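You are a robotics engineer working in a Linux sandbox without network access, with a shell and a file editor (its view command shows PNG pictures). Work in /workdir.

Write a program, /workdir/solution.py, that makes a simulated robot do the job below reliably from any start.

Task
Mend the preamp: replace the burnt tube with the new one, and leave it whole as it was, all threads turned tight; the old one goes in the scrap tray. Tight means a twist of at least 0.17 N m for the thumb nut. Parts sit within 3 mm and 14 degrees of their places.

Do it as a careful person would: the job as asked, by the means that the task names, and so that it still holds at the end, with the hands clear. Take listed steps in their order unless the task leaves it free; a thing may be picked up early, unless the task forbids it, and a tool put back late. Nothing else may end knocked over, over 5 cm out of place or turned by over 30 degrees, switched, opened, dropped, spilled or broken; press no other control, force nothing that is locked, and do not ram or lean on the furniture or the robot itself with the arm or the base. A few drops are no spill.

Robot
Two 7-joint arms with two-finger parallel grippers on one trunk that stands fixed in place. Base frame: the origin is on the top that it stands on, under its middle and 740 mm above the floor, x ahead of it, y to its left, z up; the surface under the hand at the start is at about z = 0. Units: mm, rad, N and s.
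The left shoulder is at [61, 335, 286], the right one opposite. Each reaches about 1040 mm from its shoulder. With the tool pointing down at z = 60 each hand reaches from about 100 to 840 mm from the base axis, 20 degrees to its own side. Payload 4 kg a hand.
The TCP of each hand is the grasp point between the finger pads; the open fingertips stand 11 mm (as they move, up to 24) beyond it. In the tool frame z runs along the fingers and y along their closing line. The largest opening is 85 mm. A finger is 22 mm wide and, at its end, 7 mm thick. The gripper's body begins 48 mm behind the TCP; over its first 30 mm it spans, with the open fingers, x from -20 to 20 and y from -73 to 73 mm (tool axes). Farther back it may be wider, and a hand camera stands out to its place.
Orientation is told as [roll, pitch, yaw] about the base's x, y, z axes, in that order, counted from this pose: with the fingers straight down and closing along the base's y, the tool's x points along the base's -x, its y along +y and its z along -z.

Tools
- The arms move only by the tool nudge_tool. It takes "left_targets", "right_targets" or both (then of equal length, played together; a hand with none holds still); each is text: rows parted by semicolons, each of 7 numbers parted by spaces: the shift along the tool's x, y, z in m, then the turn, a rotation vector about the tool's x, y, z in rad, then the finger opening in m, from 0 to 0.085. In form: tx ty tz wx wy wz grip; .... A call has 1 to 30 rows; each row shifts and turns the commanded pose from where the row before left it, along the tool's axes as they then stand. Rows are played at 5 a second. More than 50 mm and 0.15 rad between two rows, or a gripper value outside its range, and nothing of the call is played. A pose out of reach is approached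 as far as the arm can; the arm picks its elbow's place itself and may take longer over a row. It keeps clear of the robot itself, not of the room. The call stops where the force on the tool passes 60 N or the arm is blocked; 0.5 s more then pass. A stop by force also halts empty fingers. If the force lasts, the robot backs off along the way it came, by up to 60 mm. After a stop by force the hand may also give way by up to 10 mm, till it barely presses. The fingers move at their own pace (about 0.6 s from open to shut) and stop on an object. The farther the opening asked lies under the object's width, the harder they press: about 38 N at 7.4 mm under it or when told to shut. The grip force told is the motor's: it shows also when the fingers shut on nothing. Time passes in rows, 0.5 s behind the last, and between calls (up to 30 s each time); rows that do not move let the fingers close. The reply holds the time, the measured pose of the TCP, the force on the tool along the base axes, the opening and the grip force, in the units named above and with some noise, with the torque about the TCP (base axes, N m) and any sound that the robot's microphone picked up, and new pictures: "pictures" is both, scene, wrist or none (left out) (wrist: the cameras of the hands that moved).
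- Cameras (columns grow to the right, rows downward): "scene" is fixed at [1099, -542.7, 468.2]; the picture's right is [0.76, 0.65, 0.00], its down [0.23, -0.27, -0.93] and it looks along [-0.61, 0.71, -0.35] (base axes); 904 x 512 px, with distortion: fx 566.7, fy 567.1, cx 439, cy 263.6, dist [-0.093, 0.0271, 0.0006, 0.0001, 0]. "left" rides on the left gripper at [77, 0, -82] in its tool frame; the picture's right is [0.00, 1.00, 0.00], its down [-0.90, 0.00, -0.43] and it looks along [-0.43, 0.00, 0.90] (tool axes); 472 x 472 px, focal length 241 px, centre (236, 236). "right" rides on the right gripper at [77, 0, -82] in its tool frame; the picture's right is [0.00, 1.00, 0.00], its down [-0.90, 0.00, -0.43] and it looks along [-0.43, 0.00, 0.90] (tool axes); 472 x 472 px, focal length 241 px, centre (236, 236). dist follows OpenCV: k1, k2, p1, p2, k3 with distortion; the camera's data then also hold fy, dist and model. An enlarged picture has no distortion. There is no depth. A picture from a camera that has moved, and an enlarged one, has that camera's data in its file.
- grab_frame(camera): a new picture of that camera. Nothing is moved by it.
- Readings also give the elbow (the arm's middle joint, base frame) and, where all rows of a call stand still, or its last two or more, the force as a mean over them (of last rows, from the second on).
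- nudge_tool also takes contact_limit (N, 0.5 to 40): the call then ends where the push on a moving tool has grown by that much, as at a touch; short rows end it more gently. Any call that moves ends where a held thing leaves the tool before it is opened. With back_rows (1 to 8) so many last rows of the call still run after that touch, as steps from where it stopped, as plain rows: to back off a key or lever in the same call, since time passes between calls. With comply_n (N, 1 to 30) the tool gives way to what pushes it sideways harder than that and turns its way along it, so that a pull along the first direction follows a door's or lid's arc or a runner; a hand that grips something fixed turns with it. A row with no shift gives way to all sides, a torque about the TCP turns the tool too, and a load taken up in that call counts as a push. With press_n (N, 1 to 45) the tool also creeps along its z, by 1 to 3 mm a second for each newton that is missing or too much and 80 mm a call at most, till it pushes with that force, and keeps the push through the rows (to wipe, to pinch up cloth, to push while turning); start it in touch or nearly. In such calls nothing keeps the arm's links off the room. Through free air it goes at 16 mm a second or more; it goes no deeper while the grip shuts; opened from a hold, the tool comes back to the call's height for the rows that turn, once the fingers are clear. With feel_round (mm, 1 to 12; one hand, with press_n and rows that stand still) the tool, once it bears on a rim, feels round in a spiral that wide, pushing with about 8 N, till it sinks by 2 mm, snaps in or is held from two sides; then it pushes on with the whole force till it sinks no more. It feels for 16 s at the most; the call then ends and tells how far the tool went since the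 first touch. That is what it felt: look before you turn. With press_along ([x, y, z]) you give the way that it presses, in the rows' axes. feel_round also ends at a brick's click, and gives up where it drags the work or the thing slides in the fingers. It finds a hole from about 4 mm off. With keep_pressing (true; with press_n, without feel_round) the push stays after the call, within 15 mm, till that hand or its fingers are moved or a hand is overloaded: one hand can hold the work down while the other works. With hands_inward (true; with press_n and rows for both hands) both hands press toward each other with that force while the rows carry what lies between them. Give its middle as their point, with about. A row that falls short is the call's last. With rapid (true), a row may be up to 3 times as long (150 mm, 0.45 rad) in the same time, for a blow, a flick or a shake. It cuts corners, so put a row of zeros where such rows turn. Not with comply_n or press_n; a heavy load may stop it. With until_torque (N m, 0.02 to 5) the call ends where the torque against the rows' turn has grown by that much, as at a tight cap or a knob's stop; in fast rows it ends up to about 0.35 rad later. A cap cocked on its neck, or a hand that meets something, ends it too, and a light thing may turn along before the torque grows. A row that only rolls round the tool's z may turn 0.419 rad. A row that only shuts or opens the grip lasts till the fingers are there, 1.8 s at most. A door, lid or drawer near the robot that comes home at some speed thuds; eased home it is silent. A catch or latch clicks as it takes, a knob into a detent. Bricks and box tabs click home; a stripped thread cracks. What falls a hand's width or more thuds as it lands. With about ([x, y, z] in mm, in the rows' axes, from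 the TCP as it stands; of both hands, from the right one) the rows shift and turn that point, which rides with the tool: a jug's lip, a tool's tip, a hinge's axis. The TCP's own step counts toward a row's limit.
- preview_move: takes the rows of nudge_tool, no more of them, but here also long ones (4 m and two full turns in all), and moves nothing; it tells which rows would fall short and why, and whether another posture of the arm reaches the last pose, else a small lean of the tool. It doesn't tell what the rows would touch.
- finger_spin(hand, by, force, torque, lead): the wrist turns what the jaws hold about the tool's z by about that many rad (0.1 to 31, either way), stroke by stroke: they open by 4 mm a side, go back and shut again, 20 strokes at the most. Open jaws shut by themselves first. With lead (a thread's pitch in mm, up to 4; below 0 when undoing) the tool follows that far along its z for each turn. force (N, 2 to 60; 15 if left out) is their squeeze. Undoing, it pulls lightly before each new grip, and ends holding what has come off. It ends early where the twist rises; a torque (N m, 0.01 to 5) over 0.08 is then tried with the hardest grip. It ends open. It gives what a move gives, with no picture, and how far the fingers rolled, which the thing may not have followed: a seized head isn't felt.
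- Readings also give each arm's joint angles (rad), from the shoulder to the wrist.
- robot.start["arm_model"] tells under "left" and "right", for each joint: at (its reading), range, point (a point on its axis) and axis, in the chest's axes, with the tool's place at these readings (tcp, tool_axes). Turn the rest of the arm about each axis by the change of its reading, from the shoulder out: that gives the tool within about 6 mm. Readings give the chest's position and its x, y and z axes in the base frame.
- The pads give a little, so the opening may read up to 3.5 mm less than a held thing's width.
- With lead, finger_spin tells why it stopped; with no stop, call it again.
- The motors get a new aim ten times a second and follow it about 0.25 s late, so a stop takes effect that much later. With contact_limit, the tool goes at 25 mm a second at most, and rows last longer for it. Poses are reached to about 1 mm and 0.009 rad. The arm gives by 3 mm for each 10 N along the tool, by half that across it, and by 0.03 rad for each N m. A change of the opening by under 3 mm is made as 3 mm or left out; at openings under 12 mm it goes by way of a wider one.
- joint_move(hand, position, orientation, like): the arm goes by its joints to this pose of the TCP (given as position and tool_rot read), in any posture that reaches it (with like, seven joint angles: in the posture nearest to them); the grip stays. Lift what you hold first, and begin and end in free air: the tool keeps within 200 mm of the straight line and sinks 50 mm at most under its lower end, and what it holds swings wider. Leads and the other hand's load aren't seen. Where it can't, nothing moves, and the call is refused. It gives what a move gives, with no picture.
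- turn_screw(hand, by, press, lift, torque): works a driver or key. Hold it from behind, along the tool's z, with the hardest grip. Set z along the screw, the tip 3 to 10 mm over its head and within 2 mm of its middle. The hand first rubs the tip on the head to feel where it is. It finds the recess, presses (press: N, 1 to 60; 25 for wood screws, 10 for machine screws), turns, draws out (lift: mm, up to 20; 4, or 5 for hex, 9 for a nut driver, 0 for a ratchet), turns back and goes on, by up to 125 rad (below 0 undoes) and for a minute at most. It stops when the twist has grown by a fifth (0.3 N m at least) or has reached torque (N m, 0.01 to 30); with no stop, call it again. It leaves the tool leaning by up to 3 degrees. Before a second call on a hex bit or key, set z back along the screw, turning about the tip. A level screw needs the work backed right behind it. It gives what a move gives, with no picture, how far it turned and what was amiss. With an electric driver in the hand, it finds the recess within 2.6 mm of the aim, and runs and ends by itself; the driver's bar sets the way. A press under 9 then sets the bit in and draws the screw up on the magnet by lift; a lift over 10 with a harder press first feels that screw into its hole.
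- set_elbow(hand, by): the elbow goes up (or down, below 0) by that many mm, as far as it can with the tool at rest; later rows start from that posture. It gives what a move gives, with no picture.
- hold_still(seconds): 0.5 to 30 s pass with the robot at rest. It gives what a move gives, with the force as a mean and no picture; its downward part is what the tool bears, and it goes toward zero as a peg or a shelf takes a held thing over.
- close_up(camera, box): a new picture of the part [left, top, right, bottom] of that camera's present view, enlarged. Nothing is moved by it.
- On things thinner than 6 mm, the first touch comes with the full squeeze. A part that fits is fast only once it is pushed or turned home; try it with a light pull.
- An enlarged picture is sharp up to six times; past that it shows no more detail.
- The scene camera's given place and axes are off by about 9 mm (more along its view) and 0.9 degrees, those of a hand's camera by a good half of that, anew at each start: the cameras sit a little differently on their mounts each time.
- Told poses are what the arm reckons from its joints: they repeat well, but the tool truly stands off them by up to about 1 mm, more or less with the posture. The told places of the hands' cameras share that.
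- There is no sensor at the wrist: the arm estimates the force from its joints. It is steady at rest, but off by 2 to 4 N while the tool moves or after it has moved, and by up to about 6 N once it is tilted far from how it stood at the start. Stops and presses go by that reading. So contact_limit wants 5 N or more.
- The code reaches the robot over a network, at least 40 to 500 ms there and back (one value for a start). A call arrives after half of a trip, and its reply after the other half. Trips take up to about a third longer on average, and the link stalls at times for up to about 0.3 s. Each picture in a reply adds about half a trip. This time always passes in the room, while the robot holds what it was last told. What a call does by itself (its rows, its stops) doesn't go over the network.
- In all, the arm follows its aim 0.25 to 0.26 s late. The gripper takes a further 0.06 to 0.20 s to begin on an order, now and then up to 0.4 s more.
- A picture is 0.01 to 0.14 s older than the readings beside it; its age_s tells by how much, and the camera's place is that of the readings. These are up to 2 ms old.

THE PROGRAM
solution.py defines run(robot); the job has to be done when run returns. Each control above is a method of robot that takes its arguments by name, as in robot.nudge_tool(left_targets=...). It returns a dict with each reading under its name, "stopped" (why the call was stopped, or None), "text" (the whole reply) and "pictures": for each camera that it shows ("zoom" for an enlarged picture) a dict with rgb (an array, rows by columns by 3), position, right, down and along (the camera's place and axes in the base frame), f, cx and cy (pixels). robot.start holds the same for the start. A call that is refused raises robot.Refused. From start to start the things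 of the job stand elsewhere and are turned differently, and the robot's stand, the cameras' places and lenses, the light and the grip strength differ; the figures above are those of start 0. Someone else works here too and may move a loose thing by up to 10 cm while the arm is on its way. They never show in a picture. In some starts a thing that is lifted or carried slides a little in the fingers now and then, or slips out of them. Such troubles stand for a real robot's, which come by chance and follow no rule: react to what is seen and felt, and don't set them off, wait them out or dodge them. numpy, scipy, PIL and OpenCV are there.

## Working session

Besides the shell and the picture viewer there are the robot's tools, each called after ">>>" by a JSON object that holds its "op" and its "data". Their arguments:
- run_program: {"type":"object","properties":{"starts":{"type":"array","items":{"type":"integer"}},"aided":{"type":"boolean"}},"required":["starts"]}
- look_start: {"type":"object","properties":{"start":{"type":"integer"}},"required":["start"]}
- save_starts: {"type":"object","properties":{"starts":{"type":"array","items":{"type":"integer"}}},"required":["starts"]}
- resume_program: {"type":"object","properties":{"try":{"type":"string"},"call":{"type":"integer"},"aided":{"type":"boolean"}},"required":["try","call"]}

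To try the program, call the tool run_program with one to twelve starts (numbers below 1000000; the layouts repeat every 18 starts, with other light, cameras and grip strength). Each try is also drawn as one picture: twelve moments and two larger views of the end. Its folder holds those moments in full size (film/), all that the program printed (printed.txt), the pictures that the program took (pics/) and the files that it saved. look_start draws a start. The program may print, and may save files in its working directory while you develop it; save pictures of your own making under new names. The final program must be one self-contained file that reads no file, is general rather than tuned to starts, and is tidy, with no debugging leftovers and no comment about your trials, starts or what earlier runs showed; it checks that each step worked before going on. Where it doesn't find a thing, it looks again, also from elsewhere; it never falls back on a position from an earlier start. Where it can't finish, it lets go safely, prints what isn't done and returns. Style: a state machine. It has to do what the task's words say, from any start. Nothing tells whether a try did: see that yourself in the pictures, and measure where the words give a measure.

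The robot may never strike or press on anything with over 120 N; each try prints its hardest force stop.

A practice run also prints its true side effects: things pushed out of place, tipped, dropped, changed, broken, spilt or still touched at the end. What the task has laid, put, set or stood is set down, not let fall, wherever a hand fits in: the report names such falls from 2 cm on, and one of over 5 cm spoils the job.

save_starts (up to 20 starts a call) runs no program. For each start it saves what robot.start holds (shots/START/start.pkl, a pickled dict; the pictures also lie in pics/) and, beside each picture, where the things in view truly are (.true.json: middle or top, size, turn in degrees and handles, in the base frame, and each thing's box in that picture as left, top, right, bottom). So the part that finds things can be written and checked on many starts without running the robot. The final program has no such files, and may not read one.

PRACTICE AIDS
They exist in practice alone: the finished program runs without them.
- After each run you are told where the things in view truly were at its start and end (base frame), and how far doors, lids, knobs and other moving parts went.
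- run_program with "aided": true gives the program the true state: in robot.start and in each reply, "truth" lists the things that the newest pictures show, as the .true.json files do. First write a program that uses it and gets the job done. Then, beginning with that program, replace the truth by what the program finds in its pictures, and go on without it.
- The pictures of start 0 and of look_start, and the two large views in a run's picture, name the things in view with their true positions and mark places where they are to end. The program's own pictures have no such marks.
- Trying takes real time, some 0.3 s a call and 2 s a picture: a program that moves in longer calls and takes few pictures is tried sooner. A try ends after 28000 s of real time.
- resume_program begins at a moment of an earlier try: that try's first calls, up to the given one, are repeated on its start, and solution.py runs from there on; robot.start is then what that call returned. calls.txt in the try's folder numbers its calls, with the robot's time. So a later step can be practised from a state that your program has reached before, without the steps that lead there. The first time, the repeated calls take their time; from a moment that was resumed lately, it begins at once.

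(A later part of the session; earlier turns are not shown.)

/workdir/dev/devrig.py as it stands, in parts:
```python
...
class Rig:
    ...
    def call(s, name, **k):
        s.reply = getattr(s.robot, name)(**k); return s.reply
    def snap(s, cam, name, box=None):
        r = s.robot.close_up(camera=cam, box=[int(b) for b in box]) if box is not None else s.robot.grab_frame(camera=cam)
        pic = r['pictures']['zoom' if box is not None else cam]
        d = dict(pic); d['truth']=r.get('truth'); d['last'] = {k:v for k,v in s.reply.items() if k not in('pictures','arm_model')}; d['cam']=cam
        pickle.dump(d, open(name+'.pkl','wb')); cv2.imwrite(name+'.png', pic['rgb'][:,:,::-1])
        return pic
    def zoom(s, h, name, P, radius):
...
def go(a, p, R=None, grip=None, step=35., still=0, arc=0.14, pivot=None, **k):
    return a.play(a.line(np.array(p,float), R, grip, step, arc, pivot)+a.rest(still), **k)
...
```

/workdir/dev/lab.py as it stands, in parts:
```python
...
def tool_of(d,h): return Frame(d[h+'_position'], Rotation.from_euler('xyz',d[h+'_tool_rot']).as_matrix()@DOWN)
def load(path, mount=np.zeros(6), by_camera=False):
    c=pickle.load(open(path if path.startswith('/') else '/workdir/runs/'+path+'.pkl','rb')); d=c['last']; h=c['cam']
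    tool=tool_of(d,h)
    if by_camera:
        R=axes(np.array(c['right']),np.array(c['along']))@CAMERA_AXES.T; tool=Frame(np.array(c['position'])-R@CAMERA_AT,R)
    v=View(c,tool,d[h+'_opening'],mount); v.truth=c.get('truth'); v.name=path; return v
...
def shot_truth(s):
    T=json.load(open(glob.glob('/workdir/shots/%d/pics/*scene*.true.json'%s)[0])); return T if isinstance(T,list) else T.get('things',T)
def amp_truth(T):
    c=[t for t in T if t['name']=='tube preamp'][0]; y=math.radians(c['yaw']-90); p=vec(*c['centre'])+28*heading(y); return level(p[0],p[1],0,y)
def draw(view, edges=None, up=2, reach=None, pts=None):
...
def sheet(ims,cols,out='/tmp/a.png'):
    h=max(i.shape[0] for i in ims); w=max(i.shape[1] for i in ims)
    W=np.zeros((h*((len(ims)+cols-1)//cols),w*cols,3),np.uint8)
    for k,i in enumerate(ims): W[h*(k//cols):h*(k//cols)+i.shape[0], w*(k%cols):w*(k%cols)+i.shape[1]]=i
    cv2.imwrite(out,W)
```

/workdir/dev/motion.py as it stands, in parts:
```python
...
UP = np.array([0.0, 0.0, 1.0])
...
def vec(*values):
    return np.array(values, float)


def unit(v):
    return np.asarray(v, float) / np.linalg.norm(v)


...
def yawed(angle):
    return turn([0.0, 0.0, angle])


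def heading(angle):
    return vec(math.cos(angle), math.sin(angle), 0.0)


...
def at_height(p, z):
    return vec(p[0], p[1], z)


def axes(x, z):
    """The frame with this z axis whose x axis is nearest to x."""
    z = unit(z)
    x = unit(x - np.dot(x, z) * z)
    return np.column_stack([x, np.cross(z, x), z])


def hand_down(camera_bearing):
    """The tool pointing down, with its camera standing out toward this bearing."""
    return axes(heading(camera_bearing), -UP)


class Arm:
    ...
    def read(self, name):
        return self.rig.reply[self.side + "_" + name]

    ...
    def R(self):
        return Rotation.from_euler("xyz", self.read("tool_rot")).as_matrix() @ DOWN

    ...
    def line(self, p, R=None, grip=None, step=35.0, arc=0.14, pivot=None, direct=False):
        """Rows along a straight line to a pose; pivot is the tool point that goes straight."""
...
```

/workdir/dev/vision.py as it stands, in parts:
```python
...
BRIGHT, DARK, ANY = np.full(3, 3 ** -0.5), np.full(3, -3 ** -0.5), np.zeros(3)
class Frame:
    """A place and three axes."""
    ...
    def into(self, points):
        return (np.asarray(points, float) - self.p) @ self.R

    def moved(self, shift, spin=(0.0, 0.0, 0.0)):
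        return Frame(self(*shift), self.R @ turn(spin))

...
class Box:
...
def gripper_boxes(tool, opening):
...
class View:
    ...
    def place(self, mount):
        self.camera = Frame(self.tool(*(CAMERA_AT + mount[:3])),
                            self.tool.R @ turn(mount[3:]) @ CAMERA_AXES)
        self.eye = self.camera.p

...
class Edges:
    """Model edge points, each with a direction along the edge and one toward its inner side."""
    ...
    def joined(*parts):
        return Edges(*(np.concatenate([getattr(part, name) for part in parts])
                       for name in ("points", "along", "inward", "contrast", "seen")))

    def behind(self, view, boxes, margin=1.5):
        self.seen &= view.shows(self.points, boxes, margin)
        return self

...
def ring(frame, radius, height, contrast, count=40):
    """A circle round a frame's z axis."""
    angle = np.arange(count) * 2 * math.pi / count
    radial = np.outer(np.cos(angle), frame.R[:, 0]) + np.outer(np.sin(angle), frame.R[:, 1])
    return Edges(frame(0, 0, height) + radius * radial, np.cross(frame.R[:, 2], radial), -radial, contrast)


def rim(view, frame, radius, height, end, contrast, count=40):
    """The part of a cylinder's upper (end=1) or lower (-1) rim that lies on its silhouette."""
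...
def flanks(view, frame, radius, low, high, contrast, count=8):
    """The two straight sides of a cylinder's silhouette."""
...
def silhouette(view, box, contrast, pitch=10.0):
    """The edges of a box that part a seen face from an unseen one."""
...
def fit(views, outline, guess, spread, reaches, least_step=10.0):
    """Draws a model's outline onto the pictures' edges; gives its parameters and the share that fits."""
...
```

View /tmp/a.png

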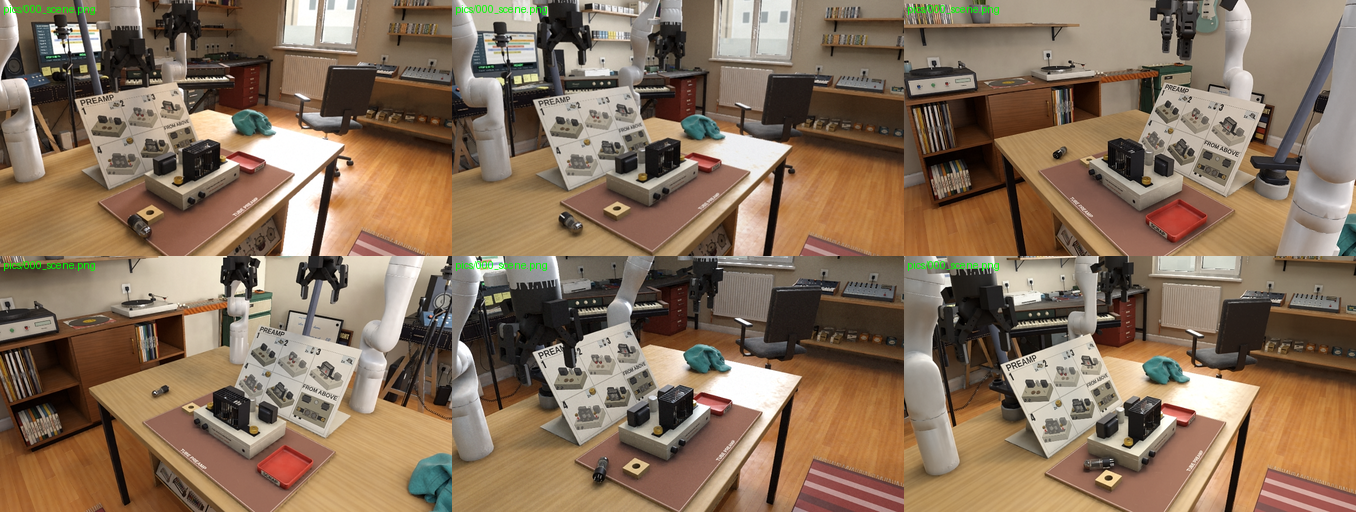

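```bash
cd /workdir/dev; cat > t2.py <<'E'
exec(open('/workdir/dev/lab.py').read())
def amp_edges(F,v):
    ch,cg,tr=Box(F,(-120,-125,9),(50,125,63)), Box(F,(-25,-55,66),(25,55,149)), [Box(F,(-118,s*75-42,63),(-62,s*75+42,113)) for s in(-1,1)]
    return Edges.joined(silhouette(v,ch,BRIGHT).behind(v,[cg]+tr), silhouette(v,cg,DARK), *[ring(F.moved((0,k*94,0)),12.3,81,BRIGHT,16).behind(v,[cg]) for k in(-1,1)])
M={}
for s in (0,1,5,12):
  for names in ('R_survey R_amp R_top','L_far L_tray L_top'):
    vs=[load('017_start%d/%s'%(s,n)) for n in names.split()]
    F=amp_truth(vs[2].truth)
    def outline(q,v):
        v.place(q[:6]); return amp_edges(F,v)
    q,sh=fit(vs,outline,np.zeros(6),[6,6,8,.01,.01,.01],[15,10,6,4,2,1,1]); M[s,names[0]]=q
pickle.dump(M,open('mounts.pkl','wb'))
ims=[]
for s,h in ((0,'R'),(1,'L')):
  for k in (0,1):
    v=load('017_start%d/%s_f%d'%(s,h,k),M[s,h]); sg=2*k-1
    pts=[v.tool(x,sg*y,z) for x in(-11,11) for y in(42.65,49.65) for z in(11,-26.5)]
    ims.append(draw(v,None,1,pts=pts))
sheet(ims,4)
E
python3 t2.py
```

```text
(no output)
```

View /tmp/a.png

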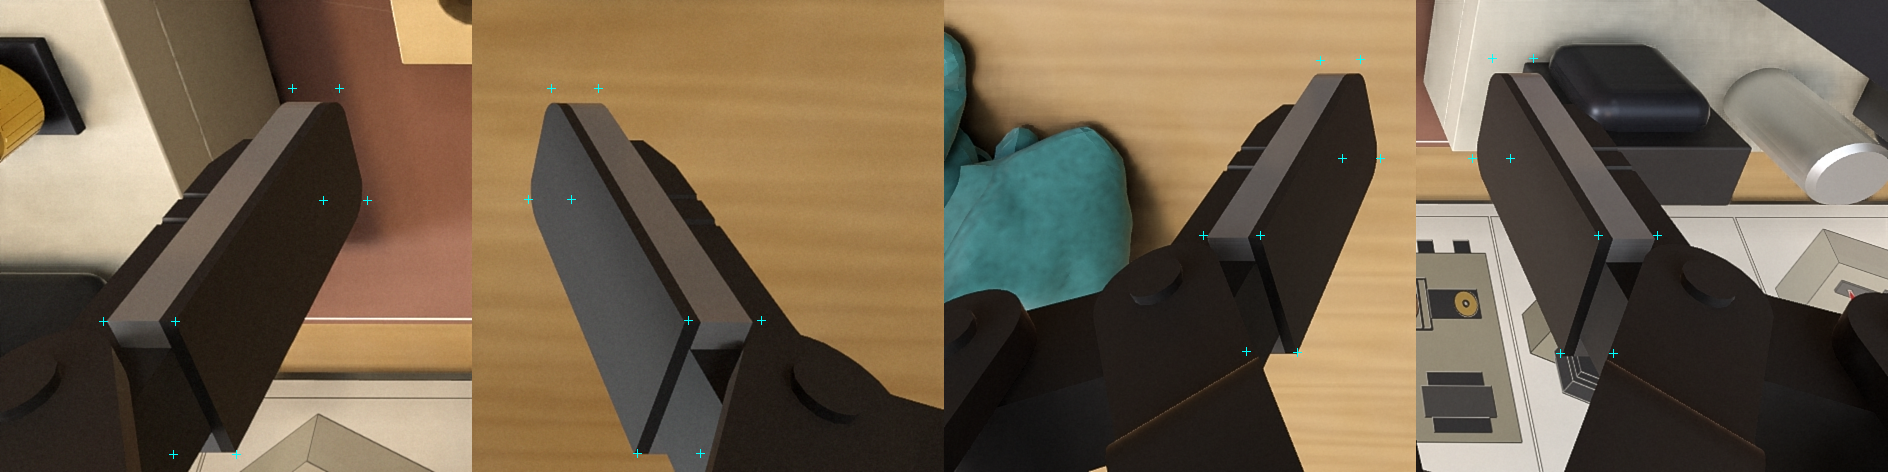

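```bash
cd /workdir/dev; python3 - <<'E'
s=open('devrig.py').read()
s=s.replace("d['cam']=cam","d['cam']=cam; d['own']={k:v for k,v in r.items() if k not in('pictures','arm_model','truth')}")
open('devrig.py','w').write(s)
E
cat > c2.py <<'E'
def run(robot):
    g=Rig(robot); L,R=g.left,g.right
    T=robot.start['truth']
    cage=[t for t in T if t['name']=='tube cage'][0]; O=at_height(cage['centre'],0); b=math.radians(cage['yaw']-90)
    P=lambda u,v,z: O+yawed(b)@vec(u,v,z)
    go(L,[400,380,340],hand_down(0.3),85)
    for a,h,n,s in ((R,'right','R',-1),(L,'left','L',1)):
        c=b+s*math.pi/2
        go(a,at_height(a.p,340)); 
        go(a,P(-40,s*60,300),hand_down(b),still=1); g.snap(h,n+'_c0')
        go(a,P(0,s*94,220),hand_down(c-s*0.9),still=1); g.snap(h,n+'_c1'); g.zoom(h,n+'_z1',P(0,s*94,78),30)
        if b>0.3 and s>0: c-=0.8
        go(a,P(0,s*94,220),hand_down(c+s*0.6),still=1); g.snap(h,n+'_c2'); g.zoom(h,n+'_z2',P(0,s*94,78),30)
        if b<0.3 or s<0:
          go(a,P(0,s*94,200),hand_down(c),44)
          for k,d in enumerate((0,-0.6,0.6)):
            go(a,P(0,s*94,115),hand_down(c+d),still=1); g.zoom(h,n+'_n%d'%k,P(0,s*94,78),26)
          go(a,P(0,s*94,115),hand_down(c),still=1); g.zoom(h,n+'_n3',P(0,s*94,78),26); g.snap(h,n+'_c3'); 
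          r=robot.grab_frame(camera=h); print(a.p, r.get(h+'_position'), r['pictures'][h]['position'])
          g.call('hold_still',seconds=1.0); r=robot.grab_frame(camera=h); print(a.p, r.get(h+'_position'), r['pictures'][h]['position'])
          go(a,P(0,s*94,230),hand_down(c))
        go(a,[430,s*380,330],hand_down(0),85)
E
cat motion.py devrig.py c2.py > ../solution.py
```

```text
(no output)
```

>>> {"op": "run_program", "data": {"starts": [0,1,5,12], "aided": true}}

```text
start 0: the program ran to its end; ended at 57 s after 49 calls; force stops 0; side effects: none; picture: runs/018_start0/film.png
truly, at the start (base frame, mm): tube cage middle [555.0, 10.0, 106.0], turned 90.0 degrees; tube middle [555.0, -15.0, 96.0], turned 90.0 degrees; tube middle [584.0, -240.0, 24.0], turned -90.0 degrees; thumb nut middle [555.0, -84.0, 73.0], turned 90.0 degrees; thumb nut middle [555.0, 104.0, 73.0], turned 90.0 degrees; burnt tube middle [555.0, 35.0, 96.0], turned 90.0 degrees; scrap tray top [560.0, 225.0, 13.0], turned 90.0 degrees; tube preamp middle [527.0, 10.0, 61.0], turned 90.0 degrees; preamp leaflet middle [250.0, 20.0, 133.0], turned 90.0 degrees; brown work board middle [560.0, 20.0, 13.0], turned 90.0 degrees
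truly, at the end (base frame, mm): tube cage middle [555.0, 10.0, 106.0], turned 90.0 degrees; tube middle [555.0, -15.0, 96.0], turned 90.0 degrees; tube middle [584.0, -240.0, 24.0], turned -90.0 degrees; thumb nut middle [555.0, -84.0, 73.0], turned 90.0 degrees; thumb nut middle [555.0, 104.0, 73.0], turned 90.0 degrees; burnt tube middle [555.0, 35.0, 96.0], turned 90.0 degrees; scrap tray top [560.0, 225.0, 13.0], turned 90.0 degrees; teal band shirt middle [351.0, 581.0, 35.0], its own corners (two of the hem, then the upper outer ends) [[291.0, 557.0, 1.0], [342.0, 604.0, 1.0], [457.0, 570.0, 1.0], [376.0, 542.0, 1.0]], the middle of its top edge [367.0, 560.0, 77.0], 17% lying open; scrap tray middle [560.0, 225.0, 20.0], turned 90.0 degrees
[555.  -84.3 114.9] None [ 555.3 -161.1  196.6]
[555.  -84.3 115. ] None [ 555.4 -161.1  196.7]
[555.2 104.3 115.1] None [555.7 181.9 195. ]
[555.1 104.2 115.1] None [555.7 181.8 195.1]

start 1: the program ran to its end; ended at 72 s after 49 calls; force stops 0; side effects: none; picture: runs/018_start1/film.png
truly, at the start (base frame, mm): tube cage middle [555.0, 60.0, 106.0], turned 90.0 degrees; tube middle [555.0, 35.0, 96.0], turned 90.0 degrees; tube middle [599.0, -233.0, 19.0], turned -156.0 degrees; thumb nut middle [555.0, -34.0, 73.0], turned 90.0 degrees; thumb nut middle [555.0, 154.0, 73.0], turned 90.0 degrees; burnt tube middle [555.0, 85.0, 96.0], turned 90.0 degrees; scrap tray top [560.0, 275.0, 13.0], turned 90.0 degrees; preamp leaflet middle [250.0, 70.0, 133.0], turned 90.0 degrees; tube preamp middle [527.0, 60.0, 61.0], turned 90.0 degrees; brown work board middle [560.0, 70.0, 13.0], turned 90.0 degrees
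truly, at the end (base frame, mm): tube cage middle [555.0, 60.0, 106.0], turned 90.0 degrees; tube middle [555.0, 35.0, 96.0], turned 90.0 degrees; tube middle [599.0, -233.0, 19.0], turned -156.0 degrees; thumb nut middle [555.0, -34.0, 73.0], turned 90.0 degrees; thumb nut middle [555.0, 154.0, 73.0], turned 90.0 degrees; burnt tube middle [555.0, 85.0, 96.0], turned 90.0 degrees; scrap tray top [560.0, 275.0, 13.0], turned 90.0 degrees; scrap tray middle [560.0, 275.0, 20.0], turned 90.0 degrees; teal band shirt middle [351.0, 631.0, 35.0], its own corners (two of the hem, then the upper outer ends) [[291.0, 607.0, 1.0], [341.0, 654.0, 1.0], [457.0, 621.0, 1.0], [375.0, 592.0, 1.0]], the middle of its top edge [367.0, 610.0, 77.0], 17% lying open; preamp leaflet middle [250.0, 70.0, 133.0], turned 90.0 degrees; tube preamp middle [527.0, 60.0, 61.0], turned 90.0 degrees
[554.9 -33.8 114.8] None [ 554.9 -110.8  196.4]
[555.  -33.9 114.8] None [ 554.9 -110.8  196.4]
[555.9 154.1 115.7] None [555.3 230.3 195.8]
[555.8 154.1 115.6] None [555.3 230.3 195.9]

start 5: the program ran to its end; ended at 44 s after 35 calls; force stops 0; side effects: none; picture: runs/018_start5/film.png
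truly, at the start (base frame, mm): tube cage middle [456.0, 46.0, 106.0], turned 135.0 degrees; tube middle [474.0, 28.0, 96.0], turned 135.0 degrees; tube middle [731.0, -155.0, 15.0], turned 170.0 degrees; thumb nut middle [523.0, -21.0, 73.0], turned 135.0 degrees; thumb nut middle [390.0, 112.0, 73.0], turned 135.0 degrees; burnt tube middle [438.0, 64.0, 96.0], turned 135.0 degrees; scrap tray top [308.0, 202.0, 13.0], turned 135.0 degrees; preamp leaflet middle [234.0, -162.0, 133.0], turned 135.0 degrees; tube preamp middle [436.0, 26.0, 61.0], turned 135.0 degrees; scrap tray middle [308.0, 202.0, 20.0], turned 135.0 degrees
truly, at the end (base frame, mm): tube cage middle [456.0, 46.0, 106.0], turned 135.0 degrees; tube middle [474.0, 28.0, 96.0], turned 135.0 degrees; tube middle [731.0, -155.0, 15.0], turned 170.0 degrees; thumb nut middle [523.0, -21.0, 73.0], turned 135.0 degrees; thumb nut middle [390.0, 112.0, 73.0], turned 135.0 degrees; burnt tube middle [438.0, 64.0, 96.0], turned 135.0 degrees; scrap tray top [308.0, 202.0, 13.0], turned 135.0 degrees; scrap tray middle [308.0, 202.0, 20.0], turned 135.0 degrees; preamp leaflet middle [234.0, -162.0, 133.0], turned 135.0 degrees
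[522.8 -20.3 114.7] None [576.9 -75.1 196.3]
[522.8 -20.3 114.7] None [576.9 -75.1 196.3]

start 12: the program ran to its end; ended at 81 s after 49 calls; force stops 0; side effects: none; picture: runs/018_start12/film.png
truly, at the start (base frame, mm): tube cage middle [505.0, 60.0, 106.0], turned 90.0 degrees; tube middle [505.0, 35.0, 96.0], turned 90.0 degrees; tube middle [454.0, -102.0, 24.0], turned -58.0 degrees; thumb nut middle [505.0, -34.0, 73.0], turned 90.0 degrees; thumb nut middle [505.0, 154.0, 73.0], turned 90.0 degrees; burnt tube middle [505.0, 85.0, 96.0], turned 90.0 degrees; scrap tray top [510.0, 275.0, 13.0], turned 90.0 degrees; preamp leaflet middle [200.0, 69.0, 133.0], turned 90.0 degrees; tube preamp middle [477.0, 60.0, 61.0], turned 90.0 degrees; scrap tray middle [510.0, 275.0, 20.0], turned 90.0 degrees
truly, at the end (base frame, mm): tube cage middle [505.0, 60.0, 106.0], turned 90.0 degrees; tube middle [505.0, 35.0, 96.0], turned 90.0 degrees; tube middle [454.0, -102.0, 24.0], turned -58.0 degrees; thumb nut middle [505.0, -34.0, 73.0], turned 90.0 degrees; thumb nut middle [505.0, 154.0, 73.0], turned 90.0 degrees; burnt tube middle [505.0, 85.0, 96.0], turned 90.0 degrees; scrap tray top [510.0, 275.0, 13.0], turned 90.0 degrees; scrap tray middle [510.0, 275.0, 20.0], turned 90.0 degrees; teal band shirt middle [301.0, 631.0, 35.0], its own corners (two of the hem, then the upper outer ends) [[241.0, 607.0, 1.0], [292.0, 654.0, 1.0], [407.0, 620.0, 1.0], [326.0, 592.0, 1.0]], the middle of its top edge [317.0, 610.0, 77.0], 17% lying open; tube preamp middle [477.0, 60.0, 61.0], turned 90.0 degrees
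[505.1 -34.1 114.9] None [ 505.5 -111.   196.4]
[505.2 -34.1 115. ] None [ 505.5 -111.   196.5]
[505.  154.4 115.2] None [505.1 232.5 195. ]
[505.  154.4 115.1] None [505.1 232.5 195. ]
```

```bash
cd /workdir/dev; cat > t3.py <<'E'
exec(open('/workdir/dev/lab.py').read())
def amp_edges(F,v):
    ch,cg,tr=Box(F,(-120,-125,9),(50,125,63)), Box(F,(-25,-55,66),(25,55,149)), [Box(F,(-118,s*75-42,63),(-62,s*75+42,113)) for s in(-1,1)]
    e=[silhouette(v,ch,BRIGHT).behind(v,[cg]+tr), silhouette(v,cg,DARK)]
    e+=[nut_edges(F.moved((0,k*94,81)),v).behind(v,[cg]) for k in(-1,1)]
    e+=[silhouette(v,Box(F,(-14,-108,63),(14,108,66)),DARK,5).behind(v,[cg]+[Box(F,(-13,k*94-13,66),(13,k*94+13,81)) for k in(-1,1)])]
    return Edges.joined(*e)
def nut_edges(N,v,r=12.1,h=3.2):
    return Edges.joined(ring(N,r,0,BRIGHT,40), ring(N,h,0,DARK,16))
ims=[]
for byc in (0,1):
 for s in (0,1,5,12):
  for h,sg in (('R',-1),('L',1)):
    if (s,h)==(5,'L'): continue
    vs=[load('018_start%d/%s_%s'%(s,h,n),by_camera=byc) for n in 'c0 c1 c2'.split()]
    F0=amp_truth(vs[0].truth)
    def outline(q,v):
        v.place(q[:6]); return amp_edges(F0.moved((q[6],q[7],0),(0,0,q[8])),v)
    q,sh=fit(vs,outline,np.zeros(9),[4,4,8,.006,.006,.006,10,10,.05],[15,10,6,4,2,1,1])
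    out=[]
    for n in 'z1 z2 n0 n1 n2 n3'.split():
        v=load('018_start%d/%s_%s'%(s,h,n),q[:6],by_camera=byc)
        o=lambda a,v: nut_edges(F0.moved((a[0],sg*94+a[1],81)),v,a[2],a[3])
        a,sh2=fit([v],o,[q[6],q[7],12.1,3.2],[2,2,.5,.5],[1.5,.8,.4,.3]); out.append('%5.2f %5.2f|'%(a[0],a[1]))
        if s in(0,5) and not byc and n in('n1','n3') and h=='R': ims.append(draw(v,o(a,v),1))
    print(byc,'%2d'%s,h,q[:3],np.degrees(q[3:6]),q[6:8],'%.2f %.2f'%(np.degrees(q[8]),sh),*out,a[2:])
sheet(ims,4)
E
python3 t3.py
```

```text
0  0 R [-6.13  4.43 12.11] [ 0.11 -0.19  0.27] [0.25 0.19] -0.23 0.90 -0.16 -0.03| -0.12 -0.05| -0.08 -0.23| -0.06 -0.44|  0.05 -0.12| -0.10 -0.30| [12.01  3.34]
0  0 L [ -0.8   -4.51 -10.5 ] [-0.84 -0.1   0.01] [-0.02 -0.18] -0.01 0.88 -0.01 -0.26|  0.17 -0.01|  0.05 -0.10| -0.10 -0.20|  0.10 -0.16| -0.13 -0.14| [12.47  3.33]
0  1 R [ 2.93 -3.36  2.5 ] [ 0.11 -0.17  0.03] [ 0.96 -0.18] -0.27 0.93  0.34 -0.21|  0.38 -0.49|  0.53  0.02|  0.70 -0.26|  0.20 -0.00|  0.54  0.08| [12.03  3.35]
0  1 L [-0.95 -1.91 -3.3 ] [ 0.22 -0.18  0.1 ] [ 0.7  -0.15] 0.22 0.87  0.42  0.03|  0.31 -0.13| -0.28  0.11|  0.05  0.31|  0.51 -0.57|  0.04 -0.36| [12.02  3.35]
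0  5 R [1.19 1.54 6.75] [-0.17  0.14  0.14] [1.29 0.68] 0.23 0.82  1.18  0.64|  1.81  0.22|  1.97  0.91|  1.64  0.24|  1.59  1.12|  1.92  0.85| [12.1   3.31]
0 12 R [-3.79  0.91 -1.78] [ 0.09  0.19 -0.05] [-0.46  0.09] 0.18 0.92 -0.29 -0.18| -0.28 -0.19| -0.17  0.22|  0.02  0.41| -0.58  0.61| -0.31  0.45| [12.1   3.33]
0 12 L [  1.23   3.74 -10.36] [-0.21  0.26 -0.13] [-0.39  0.17] -0.25 0.84 -0.09  0.30| -0.03  0.34| -0.14  0.35|  0.14  0.27|  0.04  0.30| -0.10  0.02| [12.05  3.36]
1  0 R [-5.86  4.58 11.83] [ 0.12 -0.26  0.14] [ 0.3  -0.07] -0.11 0.91  0.02 -0.03|  0.19 -0.31|  0.17 -0.57|  0.04 -0.33|  0.27 -0.18|  0.11 -0.18| [12.03  3.34]
1  0 L [ -0.72  -4.28 -12.26] [-0.83 -0.15 -0.  ] [0.1 0.1] -0.03 0.87  0.15 -0.06|  0.23  0.37|  0.39  0.22|  0.11  0.14|  0.59  0.41|  0.43  0.40| [12.46  3.33]
1  1 R [ 2.58 -3.4   1.86] [ 0.15 -0.12 -0.07] [0.44 0.18] -0.05 0.93  0.19  0.16|  0.29  0.03|  0.32  0.87|  0.81  0.73| -0.30  0.59|  0.24  0.81| [12.06  3.36]
1  1 L [-0.67 -1.86 -5.07] [ 0.3  -0.23 -0.07] [ 0.32 -0.17] 0.44 0.87 -0.33  0.02| -0.34 -0.13| -0.53 -0.10| -0.53  0.33| -0.57 -0.51| -0.49 -0.28| [11.98  3.34]
1  5 R [1.25 1.62 6.44] [-0.14  0.13  0.13] [0.98 1.47] 0.35 0.83  1.10  1.37|  1.60  0.86|  1.58  1.38|  1.51  0.59|  0.93  1.32|  1.52  1.15| [12.12  3.32]
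1 12 R [-3.1   0.61 -1.53] [-0.    0.02  0.14] [0.86 0.13] -0.09 0.89  0.39  0.14|  0.72 -0.28|  0.80  0.03|  0.66 -0.35|  0.65  0.17|  0.69 -0.12| [12.05  3.32]
1 12 L [  1.35   4.24 -12.3 ] [-0.15  0.21 -0.14] [0.22 0.51] -0.39 0.84  0.77  0.62|  0.84  0.77|  0.51  1.01|  0.62  1.06|  0.32  1.14|  0.55  1.00| [12.05  3.36]
```

View /tmp/a.png

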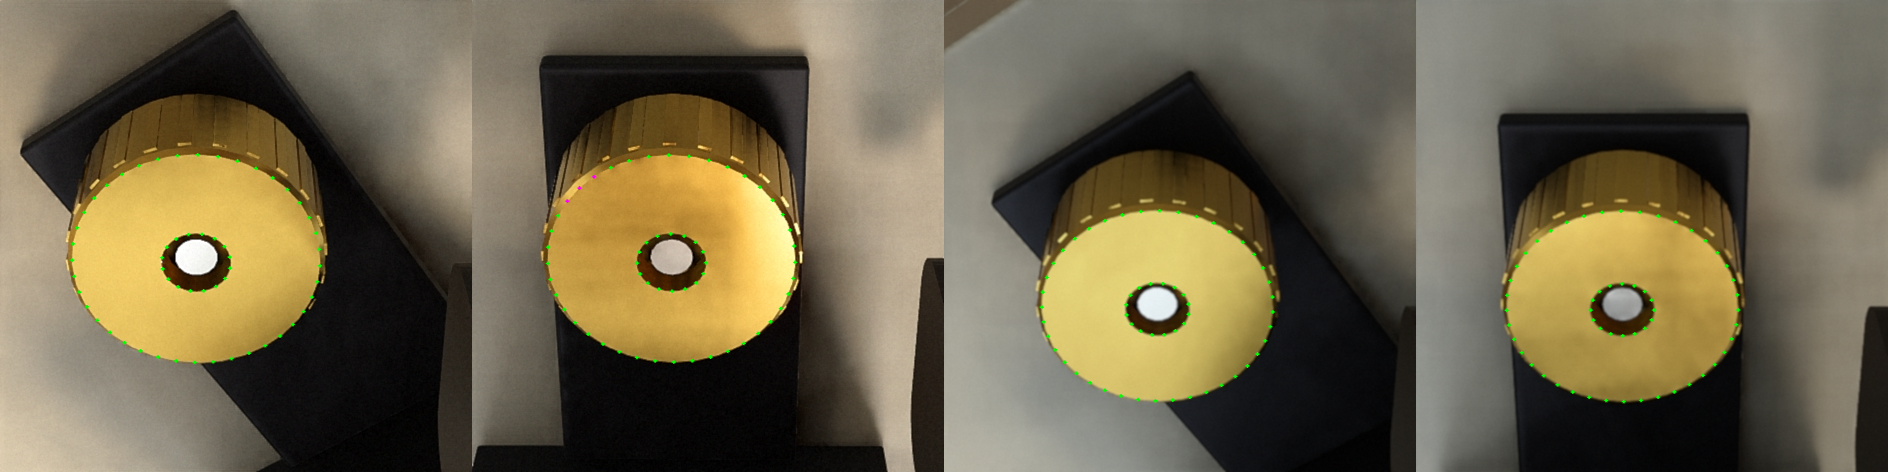

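```bash
cd /workdir/dev
cat > t4.py <<'E'
exec(open('/workdir/dev/lab.py').read())
M=pickle.load(open('mounts.pkl','rb'))
def lying(x,y,z,yaw,pitch):
    a=heading(yaw)*math.cos(pitch)+UP*math.sin(pitch); return Frame(vec(x,y,z),axes(UP,a))
def dome(view,F,r,h,contrast,count=24):
    c=F(0,0,h); s=c-view.eye; d=np.linalg.norm(s)
    G=Frame(c-unit(s)*r*r/d, axes(F.R[:,0]+0.01*F.R[:,1]+0.3*F.R[:,2],s))
    e=ring(G,r*math.sqrt(1-r*r/d/d),0,contrast,count); e.seen&=F.into(e.points)[:,2]>h; return e
def tube_edges(v,F,d):
    rb,hb,rg,hg,sp=d
    top=ring(F,rb,hb,DARK,32); top.seen&=((top.points-v.eye)*top.inward).sum(1)>0.2*np.linalg.norm(top.points-v.eye,axis=1); top.inward=np.broadcast_to(-F.R[:,2],top.points.shape)
    return Edges.joined(flanks(v,F,rb,0,hb,DARK,8), rim(v,F,rb,0,-1,DARK,32), top, flanks(v,F,rg,hb+3,hg,ANY,10), dome(v,F,rg,hg,ANY))
ims=[]
for s,yaw in ((0,0.0),(1,1.68),(5,3.1416+0.6+0.785),(12,3.1416+0.65)):
    vs=[load('017_start%d/R_tube%d'%(s,k),M[s,'R']) for k in(0,1)]
    c=vec(*[t for t in vs[0].truth if t['name']=='tube' and t['tilt']>45][0]['centre'])
    best=None
    for y in yaw+np.radians([-80,-60,-40,-20,0,20,40,60,80]):
        o=lambda q,v: tube_edges(v,lying(*q[:5]).moved((0,0,-29)),q[5:])
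        q,sh=fit(vs,o,[*c,y,0,15.3,21,14,56.5,12],[3,3,3,.3,.12,.01,.01,.01,.01,.01],[6,4,3,2])
        if best is None or sh>best[1]: best=q,sh
    q,sh=fit(vs,o,best[0],[3,3,3,.3,.12,1,2,1,3,1],[3,2,1.5,1,.7])
    print(s,q[:3]-c,c,np.degrees(q[3:5]),q[5:],sh)
    F=lying(*q[:5]).moved((0,0,-29))
    ims+=[draw(v,o(q,v),1,reach=.7,pts=[F(0,0,-12.5),F(0,0,70.5)]) for v in vs]
sheet(ims,4)
E
python3 t4.py
```

```text
0 [-0.76  0.1  -1.02] [ 584. -240.   24.] [-3.28 -2.68] [15.39 20.43 14.1  55.56 12.  ] 0.6862226441121986
1 [-0.23 -0.46  0.66] [ 599. -233.   19.] [99.91  6.9 ] [15.24 19.99 13.93 58.15 12.  ] 0.8569146756584654
5 [ 1.7  -0.79  2.42] [ 731. -155.   15.] [261.26  -0.79] [14.97 19.97 13.79 57.33 12.  ] 0.5846691153423291
12 [-0.07 -0.24 -0.86] [ 454. -102.   24.] [219.49   2.05] [15.3  21.47 13.78 57.29 12.  ] 0.5931648588948361
```

View /tmp/a.png

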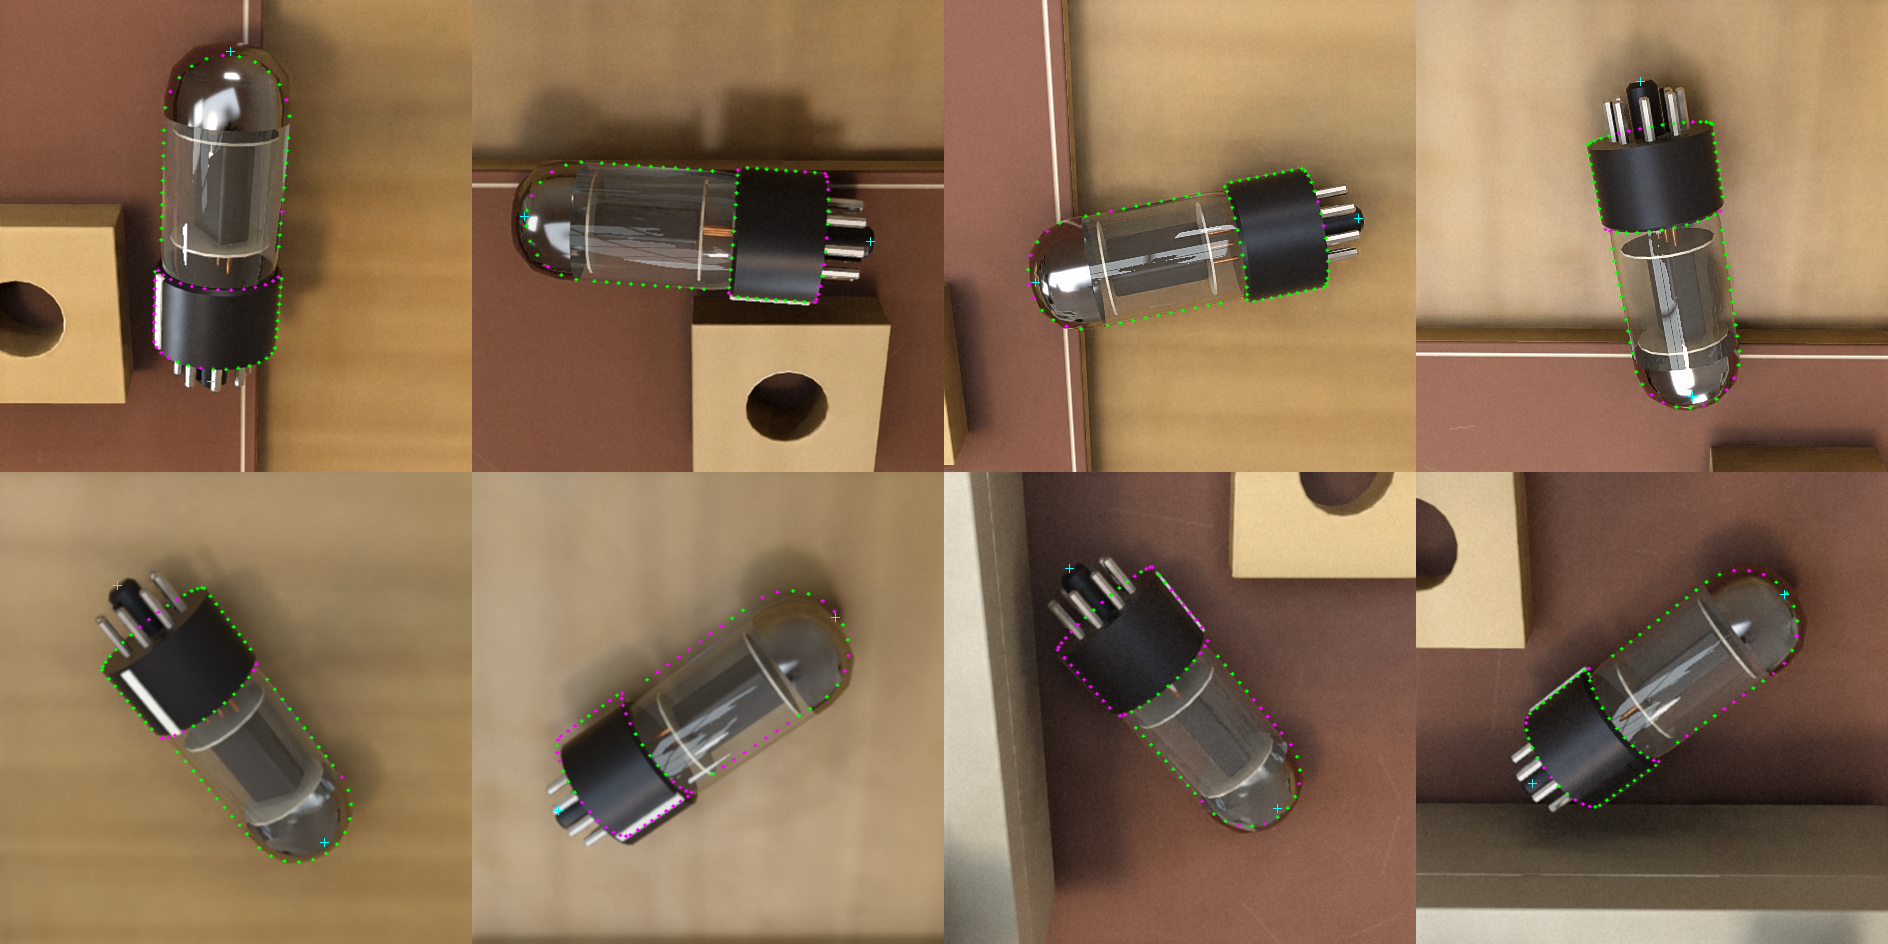

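```bash
cd /workdir/dev; cat >> lab.py <<'E'
def wire(im, proj, box, col=(0,255,0), up=1):
    c=np.array([[ (box.low,box.high)[(i>>k)&1][k] for k in range(3)] for i in range(8)]); q=(proj(box.frame.out(c))+.5)*up
    for i in range(8):
        for k in range(3):
            if not (i>>k)&1: cv2.line(im,tuple(q[i].astype(int)),tuple(q[i|1<<k].astype(int)),col,1,cv2.LINE_AA)
E
cat > t5.py <<'E'
exec(open('/workdir/dev/lab.py').read())
M=pickle.load(open('mounts.pkl','rb'))
ims=[]
for n,h in (('R_top','R'),('L_tray','L')):
    v=load('017_start1/'+n,M[1,h]); F=amp_truth(load('017_start1/R_top').truth)
    im=draw(v,None,2)
    for b in [Box(F,(-103,s*72-35,63),(-77,s*72+35,113)) for s in(-1,1)]+[Box(F,(-115,s*72-27,68),(-65,s*72+27,108)) for s in(-1,1)]+[Box(F,(-45,165,9),(55,265,31))][:0]+[Box(F,(-60,165,9),(70,265,31)),Box(F,(-20,-225,9),(30,-175,25)),Box(F,(-165,-260,0),(175,280,9)),Box(F,(-14,-108,63),(14,108,66))]:
        wire(im,v.project,b,up=2)
    ims.append(im[:620])
for s in (12,5):
    d=pickle.load(open('/workdir/shots/%d/start.pkl'%s,'rb')); c=d['pictures']['scene']
    Rm=np.array([c['right'],c['down'],c['along']]); K=np.array([[c['f'],0,c['cx']],[0,c.get('fy',c['f']),c['cy']],[0,0,1]])
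    pr=lambda P: cv2.projectPoints((P-c['position'])@Rm.T,np.zeros(3),np.zeros(3),K,np.array(c['dist'],float))[0][:,0]
    im=cv2.resize(c['rgb'][:,:,::-1],None,fx=2,fy=2,interpolation=cv2.INTER_CUBIC).copy()
    im=(255*(im/255.)**0.6).astype(np.uint8)
    for h in('left','right'):
        T=tool_of(d,h)
        for b in gripper_boxes(T,85): wire(im,pr,b,up=2)
        wire(im,pr,Box(T,(55,-22,-110),(100,22,-70)),(255,255,0),up=2)
    F=amp_truth(shot_truth(s)); wire(im,pr,Box(F.moved((-209,10,0),(0,-0.347,0)),(-4,-210,0),(0,210,282)),(255,0,255),2)
    ims.append(im[:620,:944] if s==12 else im[:620,700:1644])
sheet(ims,2)
E
python3 t5.py
```

```text
(no output)
```

View /tmp/a.png

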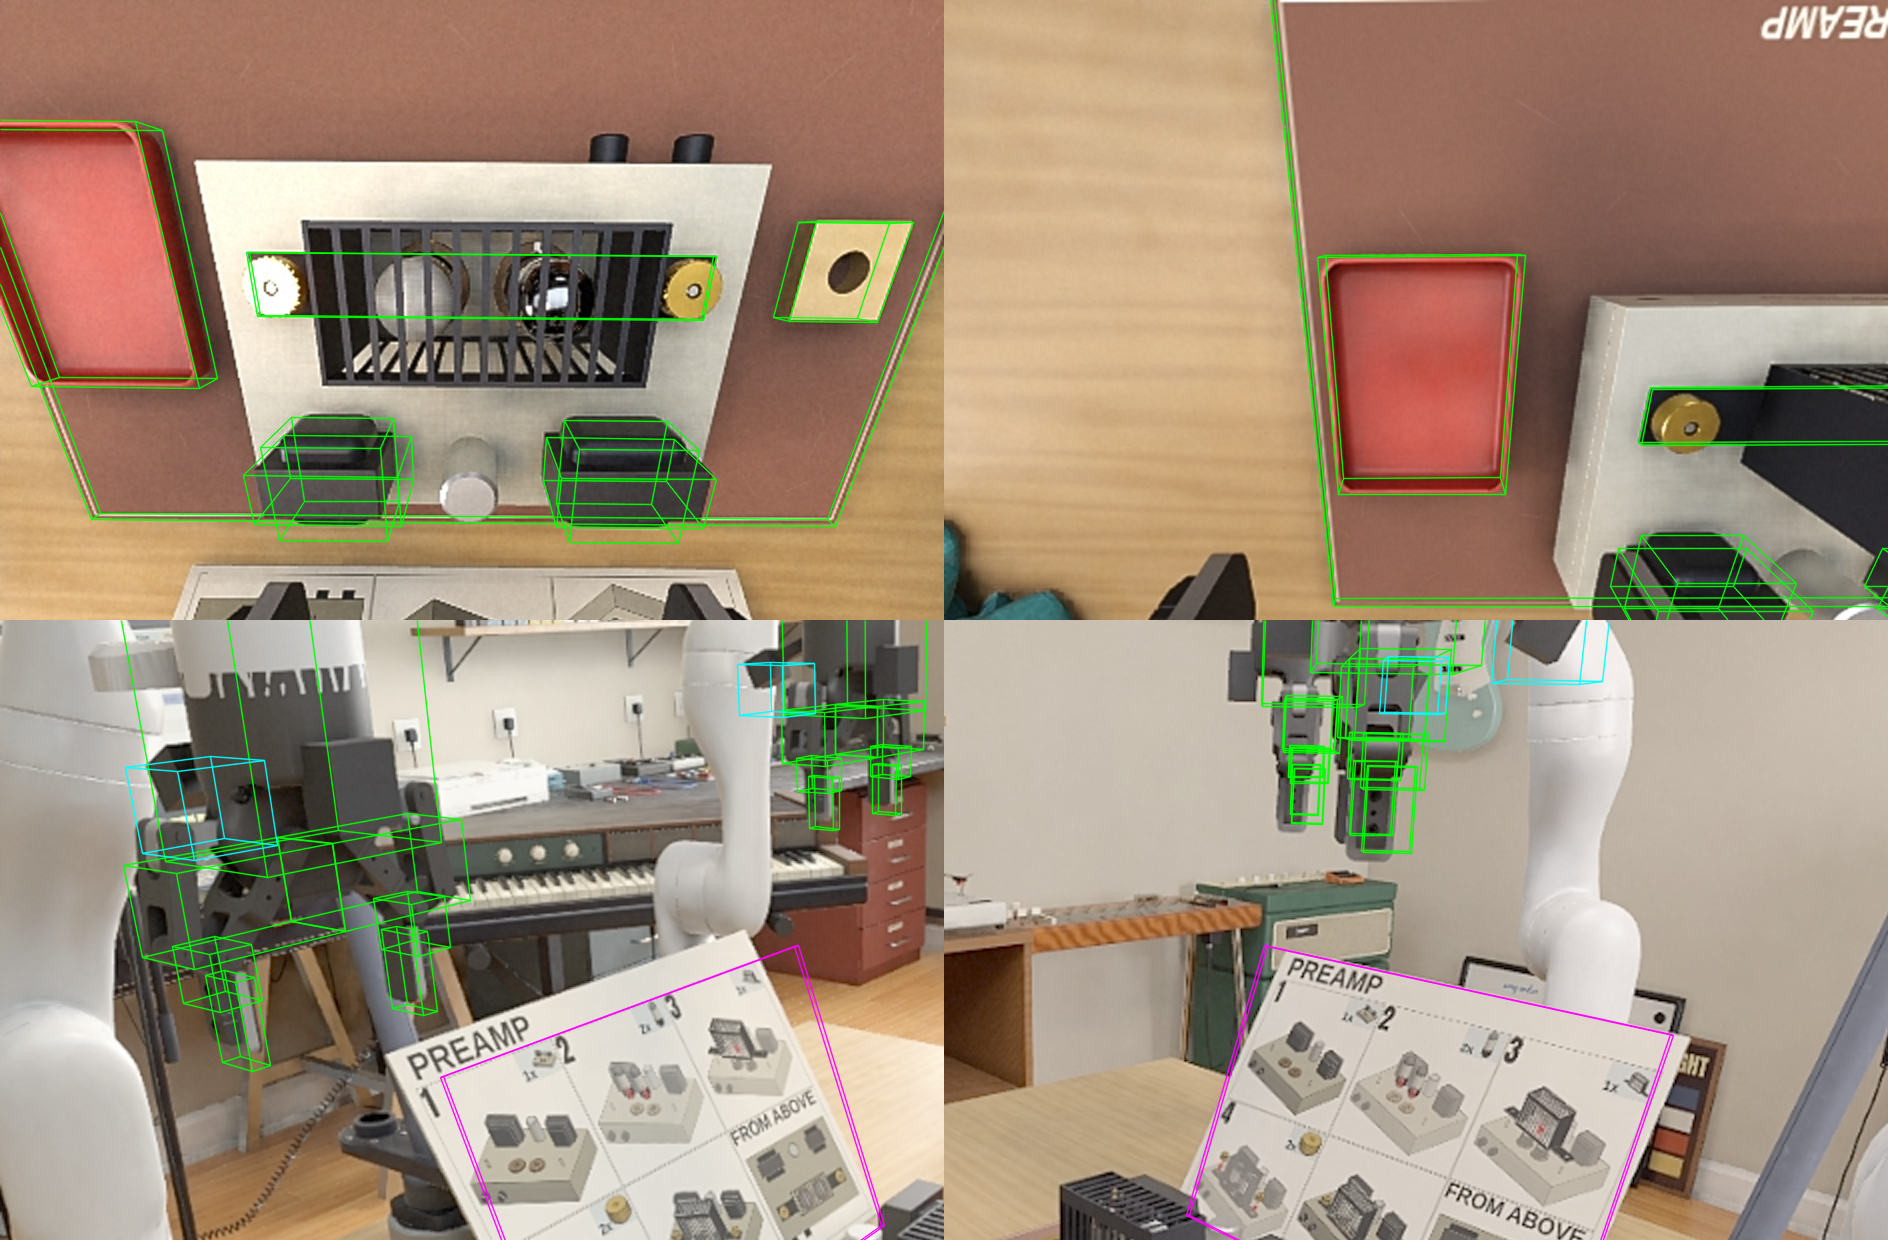

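```bash
cd /workdir/dev; grep -l "stroke" e*.py base.py; sed -n 1,60p e3.py | cut -c1-220; echo ------; cat e13.py | cut -c1-220 | head -50
```

```text
e12.py
def run(robot):
    d = Dev(robot)
    h='right'; Y=-1.5*math.pi; A=0.6
    d.move('left',[400,330,400], down(-0.8))
    d.move(h,[555,-84,260],down(-2.3))
    d.move(h,[555,-84,260],down(Y), grip=34)
    d.move(h,[555,-84,110], step=20)
    z=93.0
    d.move(h,[555,-84,z], step=10, contact_limit=8); print(brief(d,h))
    pitch=1.0
    for k in range(60):
        d.move(h,[555,-84,z],down(Y-A),grip=34,astep=0.41)
        d.move(h,[555,-84,z],grip=15); a=brief(d,h)
        z+=pitch*2*A/6.283
        d.move(h,[555,-84,z],down(Y+A),astep=0.149,still=2); b=brief(d,h)
        d.move(h,[555,-84,z+3],still=3); c=brief(d,h)
        print(k,a,'\n  ',b,'\n  ',c)
        up=d.last[h+'_position'][2]-z
        if k%3==0: print(truth(d,'thumb nut')[0])
        if up>2.3 and k>3:
            d.zoom('scene','s%d'%k,[555,-84,90],50); d.zoom(h,'h%d'%k,[555,-84,75],35)
            d.move(h,[555,-84,z+15],step=3,contact_limit=10,still=2); print('lift',brief(d,h))
            if not d.last['stopped']: break
        d.move(h,[555,-84,z]); d.move(h,[555,-84,z],grip=34)
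    print(truth(d,'thumb nut'))
    d.zoom('scene','send',[555,-84,90],50); d.zoom(h,'hend',[555,-84,85],35)
------
def run(robot):
    g=Rig(robot); L,R=g.left,g.right
    a=R; b=-math.pi/2; A=0.2; xy=(555.8,-86.7)
    def st(): 
        t=g.robot.grab_frame(camera='right')['truth']
        return [x['yaw'] for x in t if x['name']=='thumb nut'][0],[x['centre'][:2] for x in t if x['name']=='tube preamp']
    a.play(a.rest(1,32)+a.line(vec(*xy,95),hand_down(b))+a.rest(2)); a.resync()
    a.play(a.line(vec(*xy,95),hand_down(b),grip=27)+a.rest(2))
    go(a,[*xy,84],step=0.7,contact_limit=6); say(a,'tip touch')
    g.zoom('scene','s_touch',[*xy,65],35)
    for z in (97,94,92,91,90,89.3,92):
        a.play(a.line(vec(*xy,z),hand_down(b),grip=32)+a.rest(2)); f0=a.read('force')[2]
        a.play(a.rest(1,0)+a.rest(1)); f1=a.read('force')[2]
        m={1:[],-1:[]}; y=[]; zz=[]
        for i in range(12):
            s=1 if i%2 else -1
            a.play(a.line(vec(*xy,z),hand_down(b-s*A),arc=0.14,direct=True)); m[s].append(a.read('moment')[2]); zz.append(a.p[2])
            if i>9: y.append(st()[0])
        print(z,'z %.1f'%np.mean(zz),'F',f0,f1,'T %.2f'%((np.mean(m[1])-np.mean(m[-1]))/2),np.array(m[1]),np.array(m[-1]),y,st()[1],a.opening,a.read('grip_force'))
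        a.play(a.rest(1,32))
```

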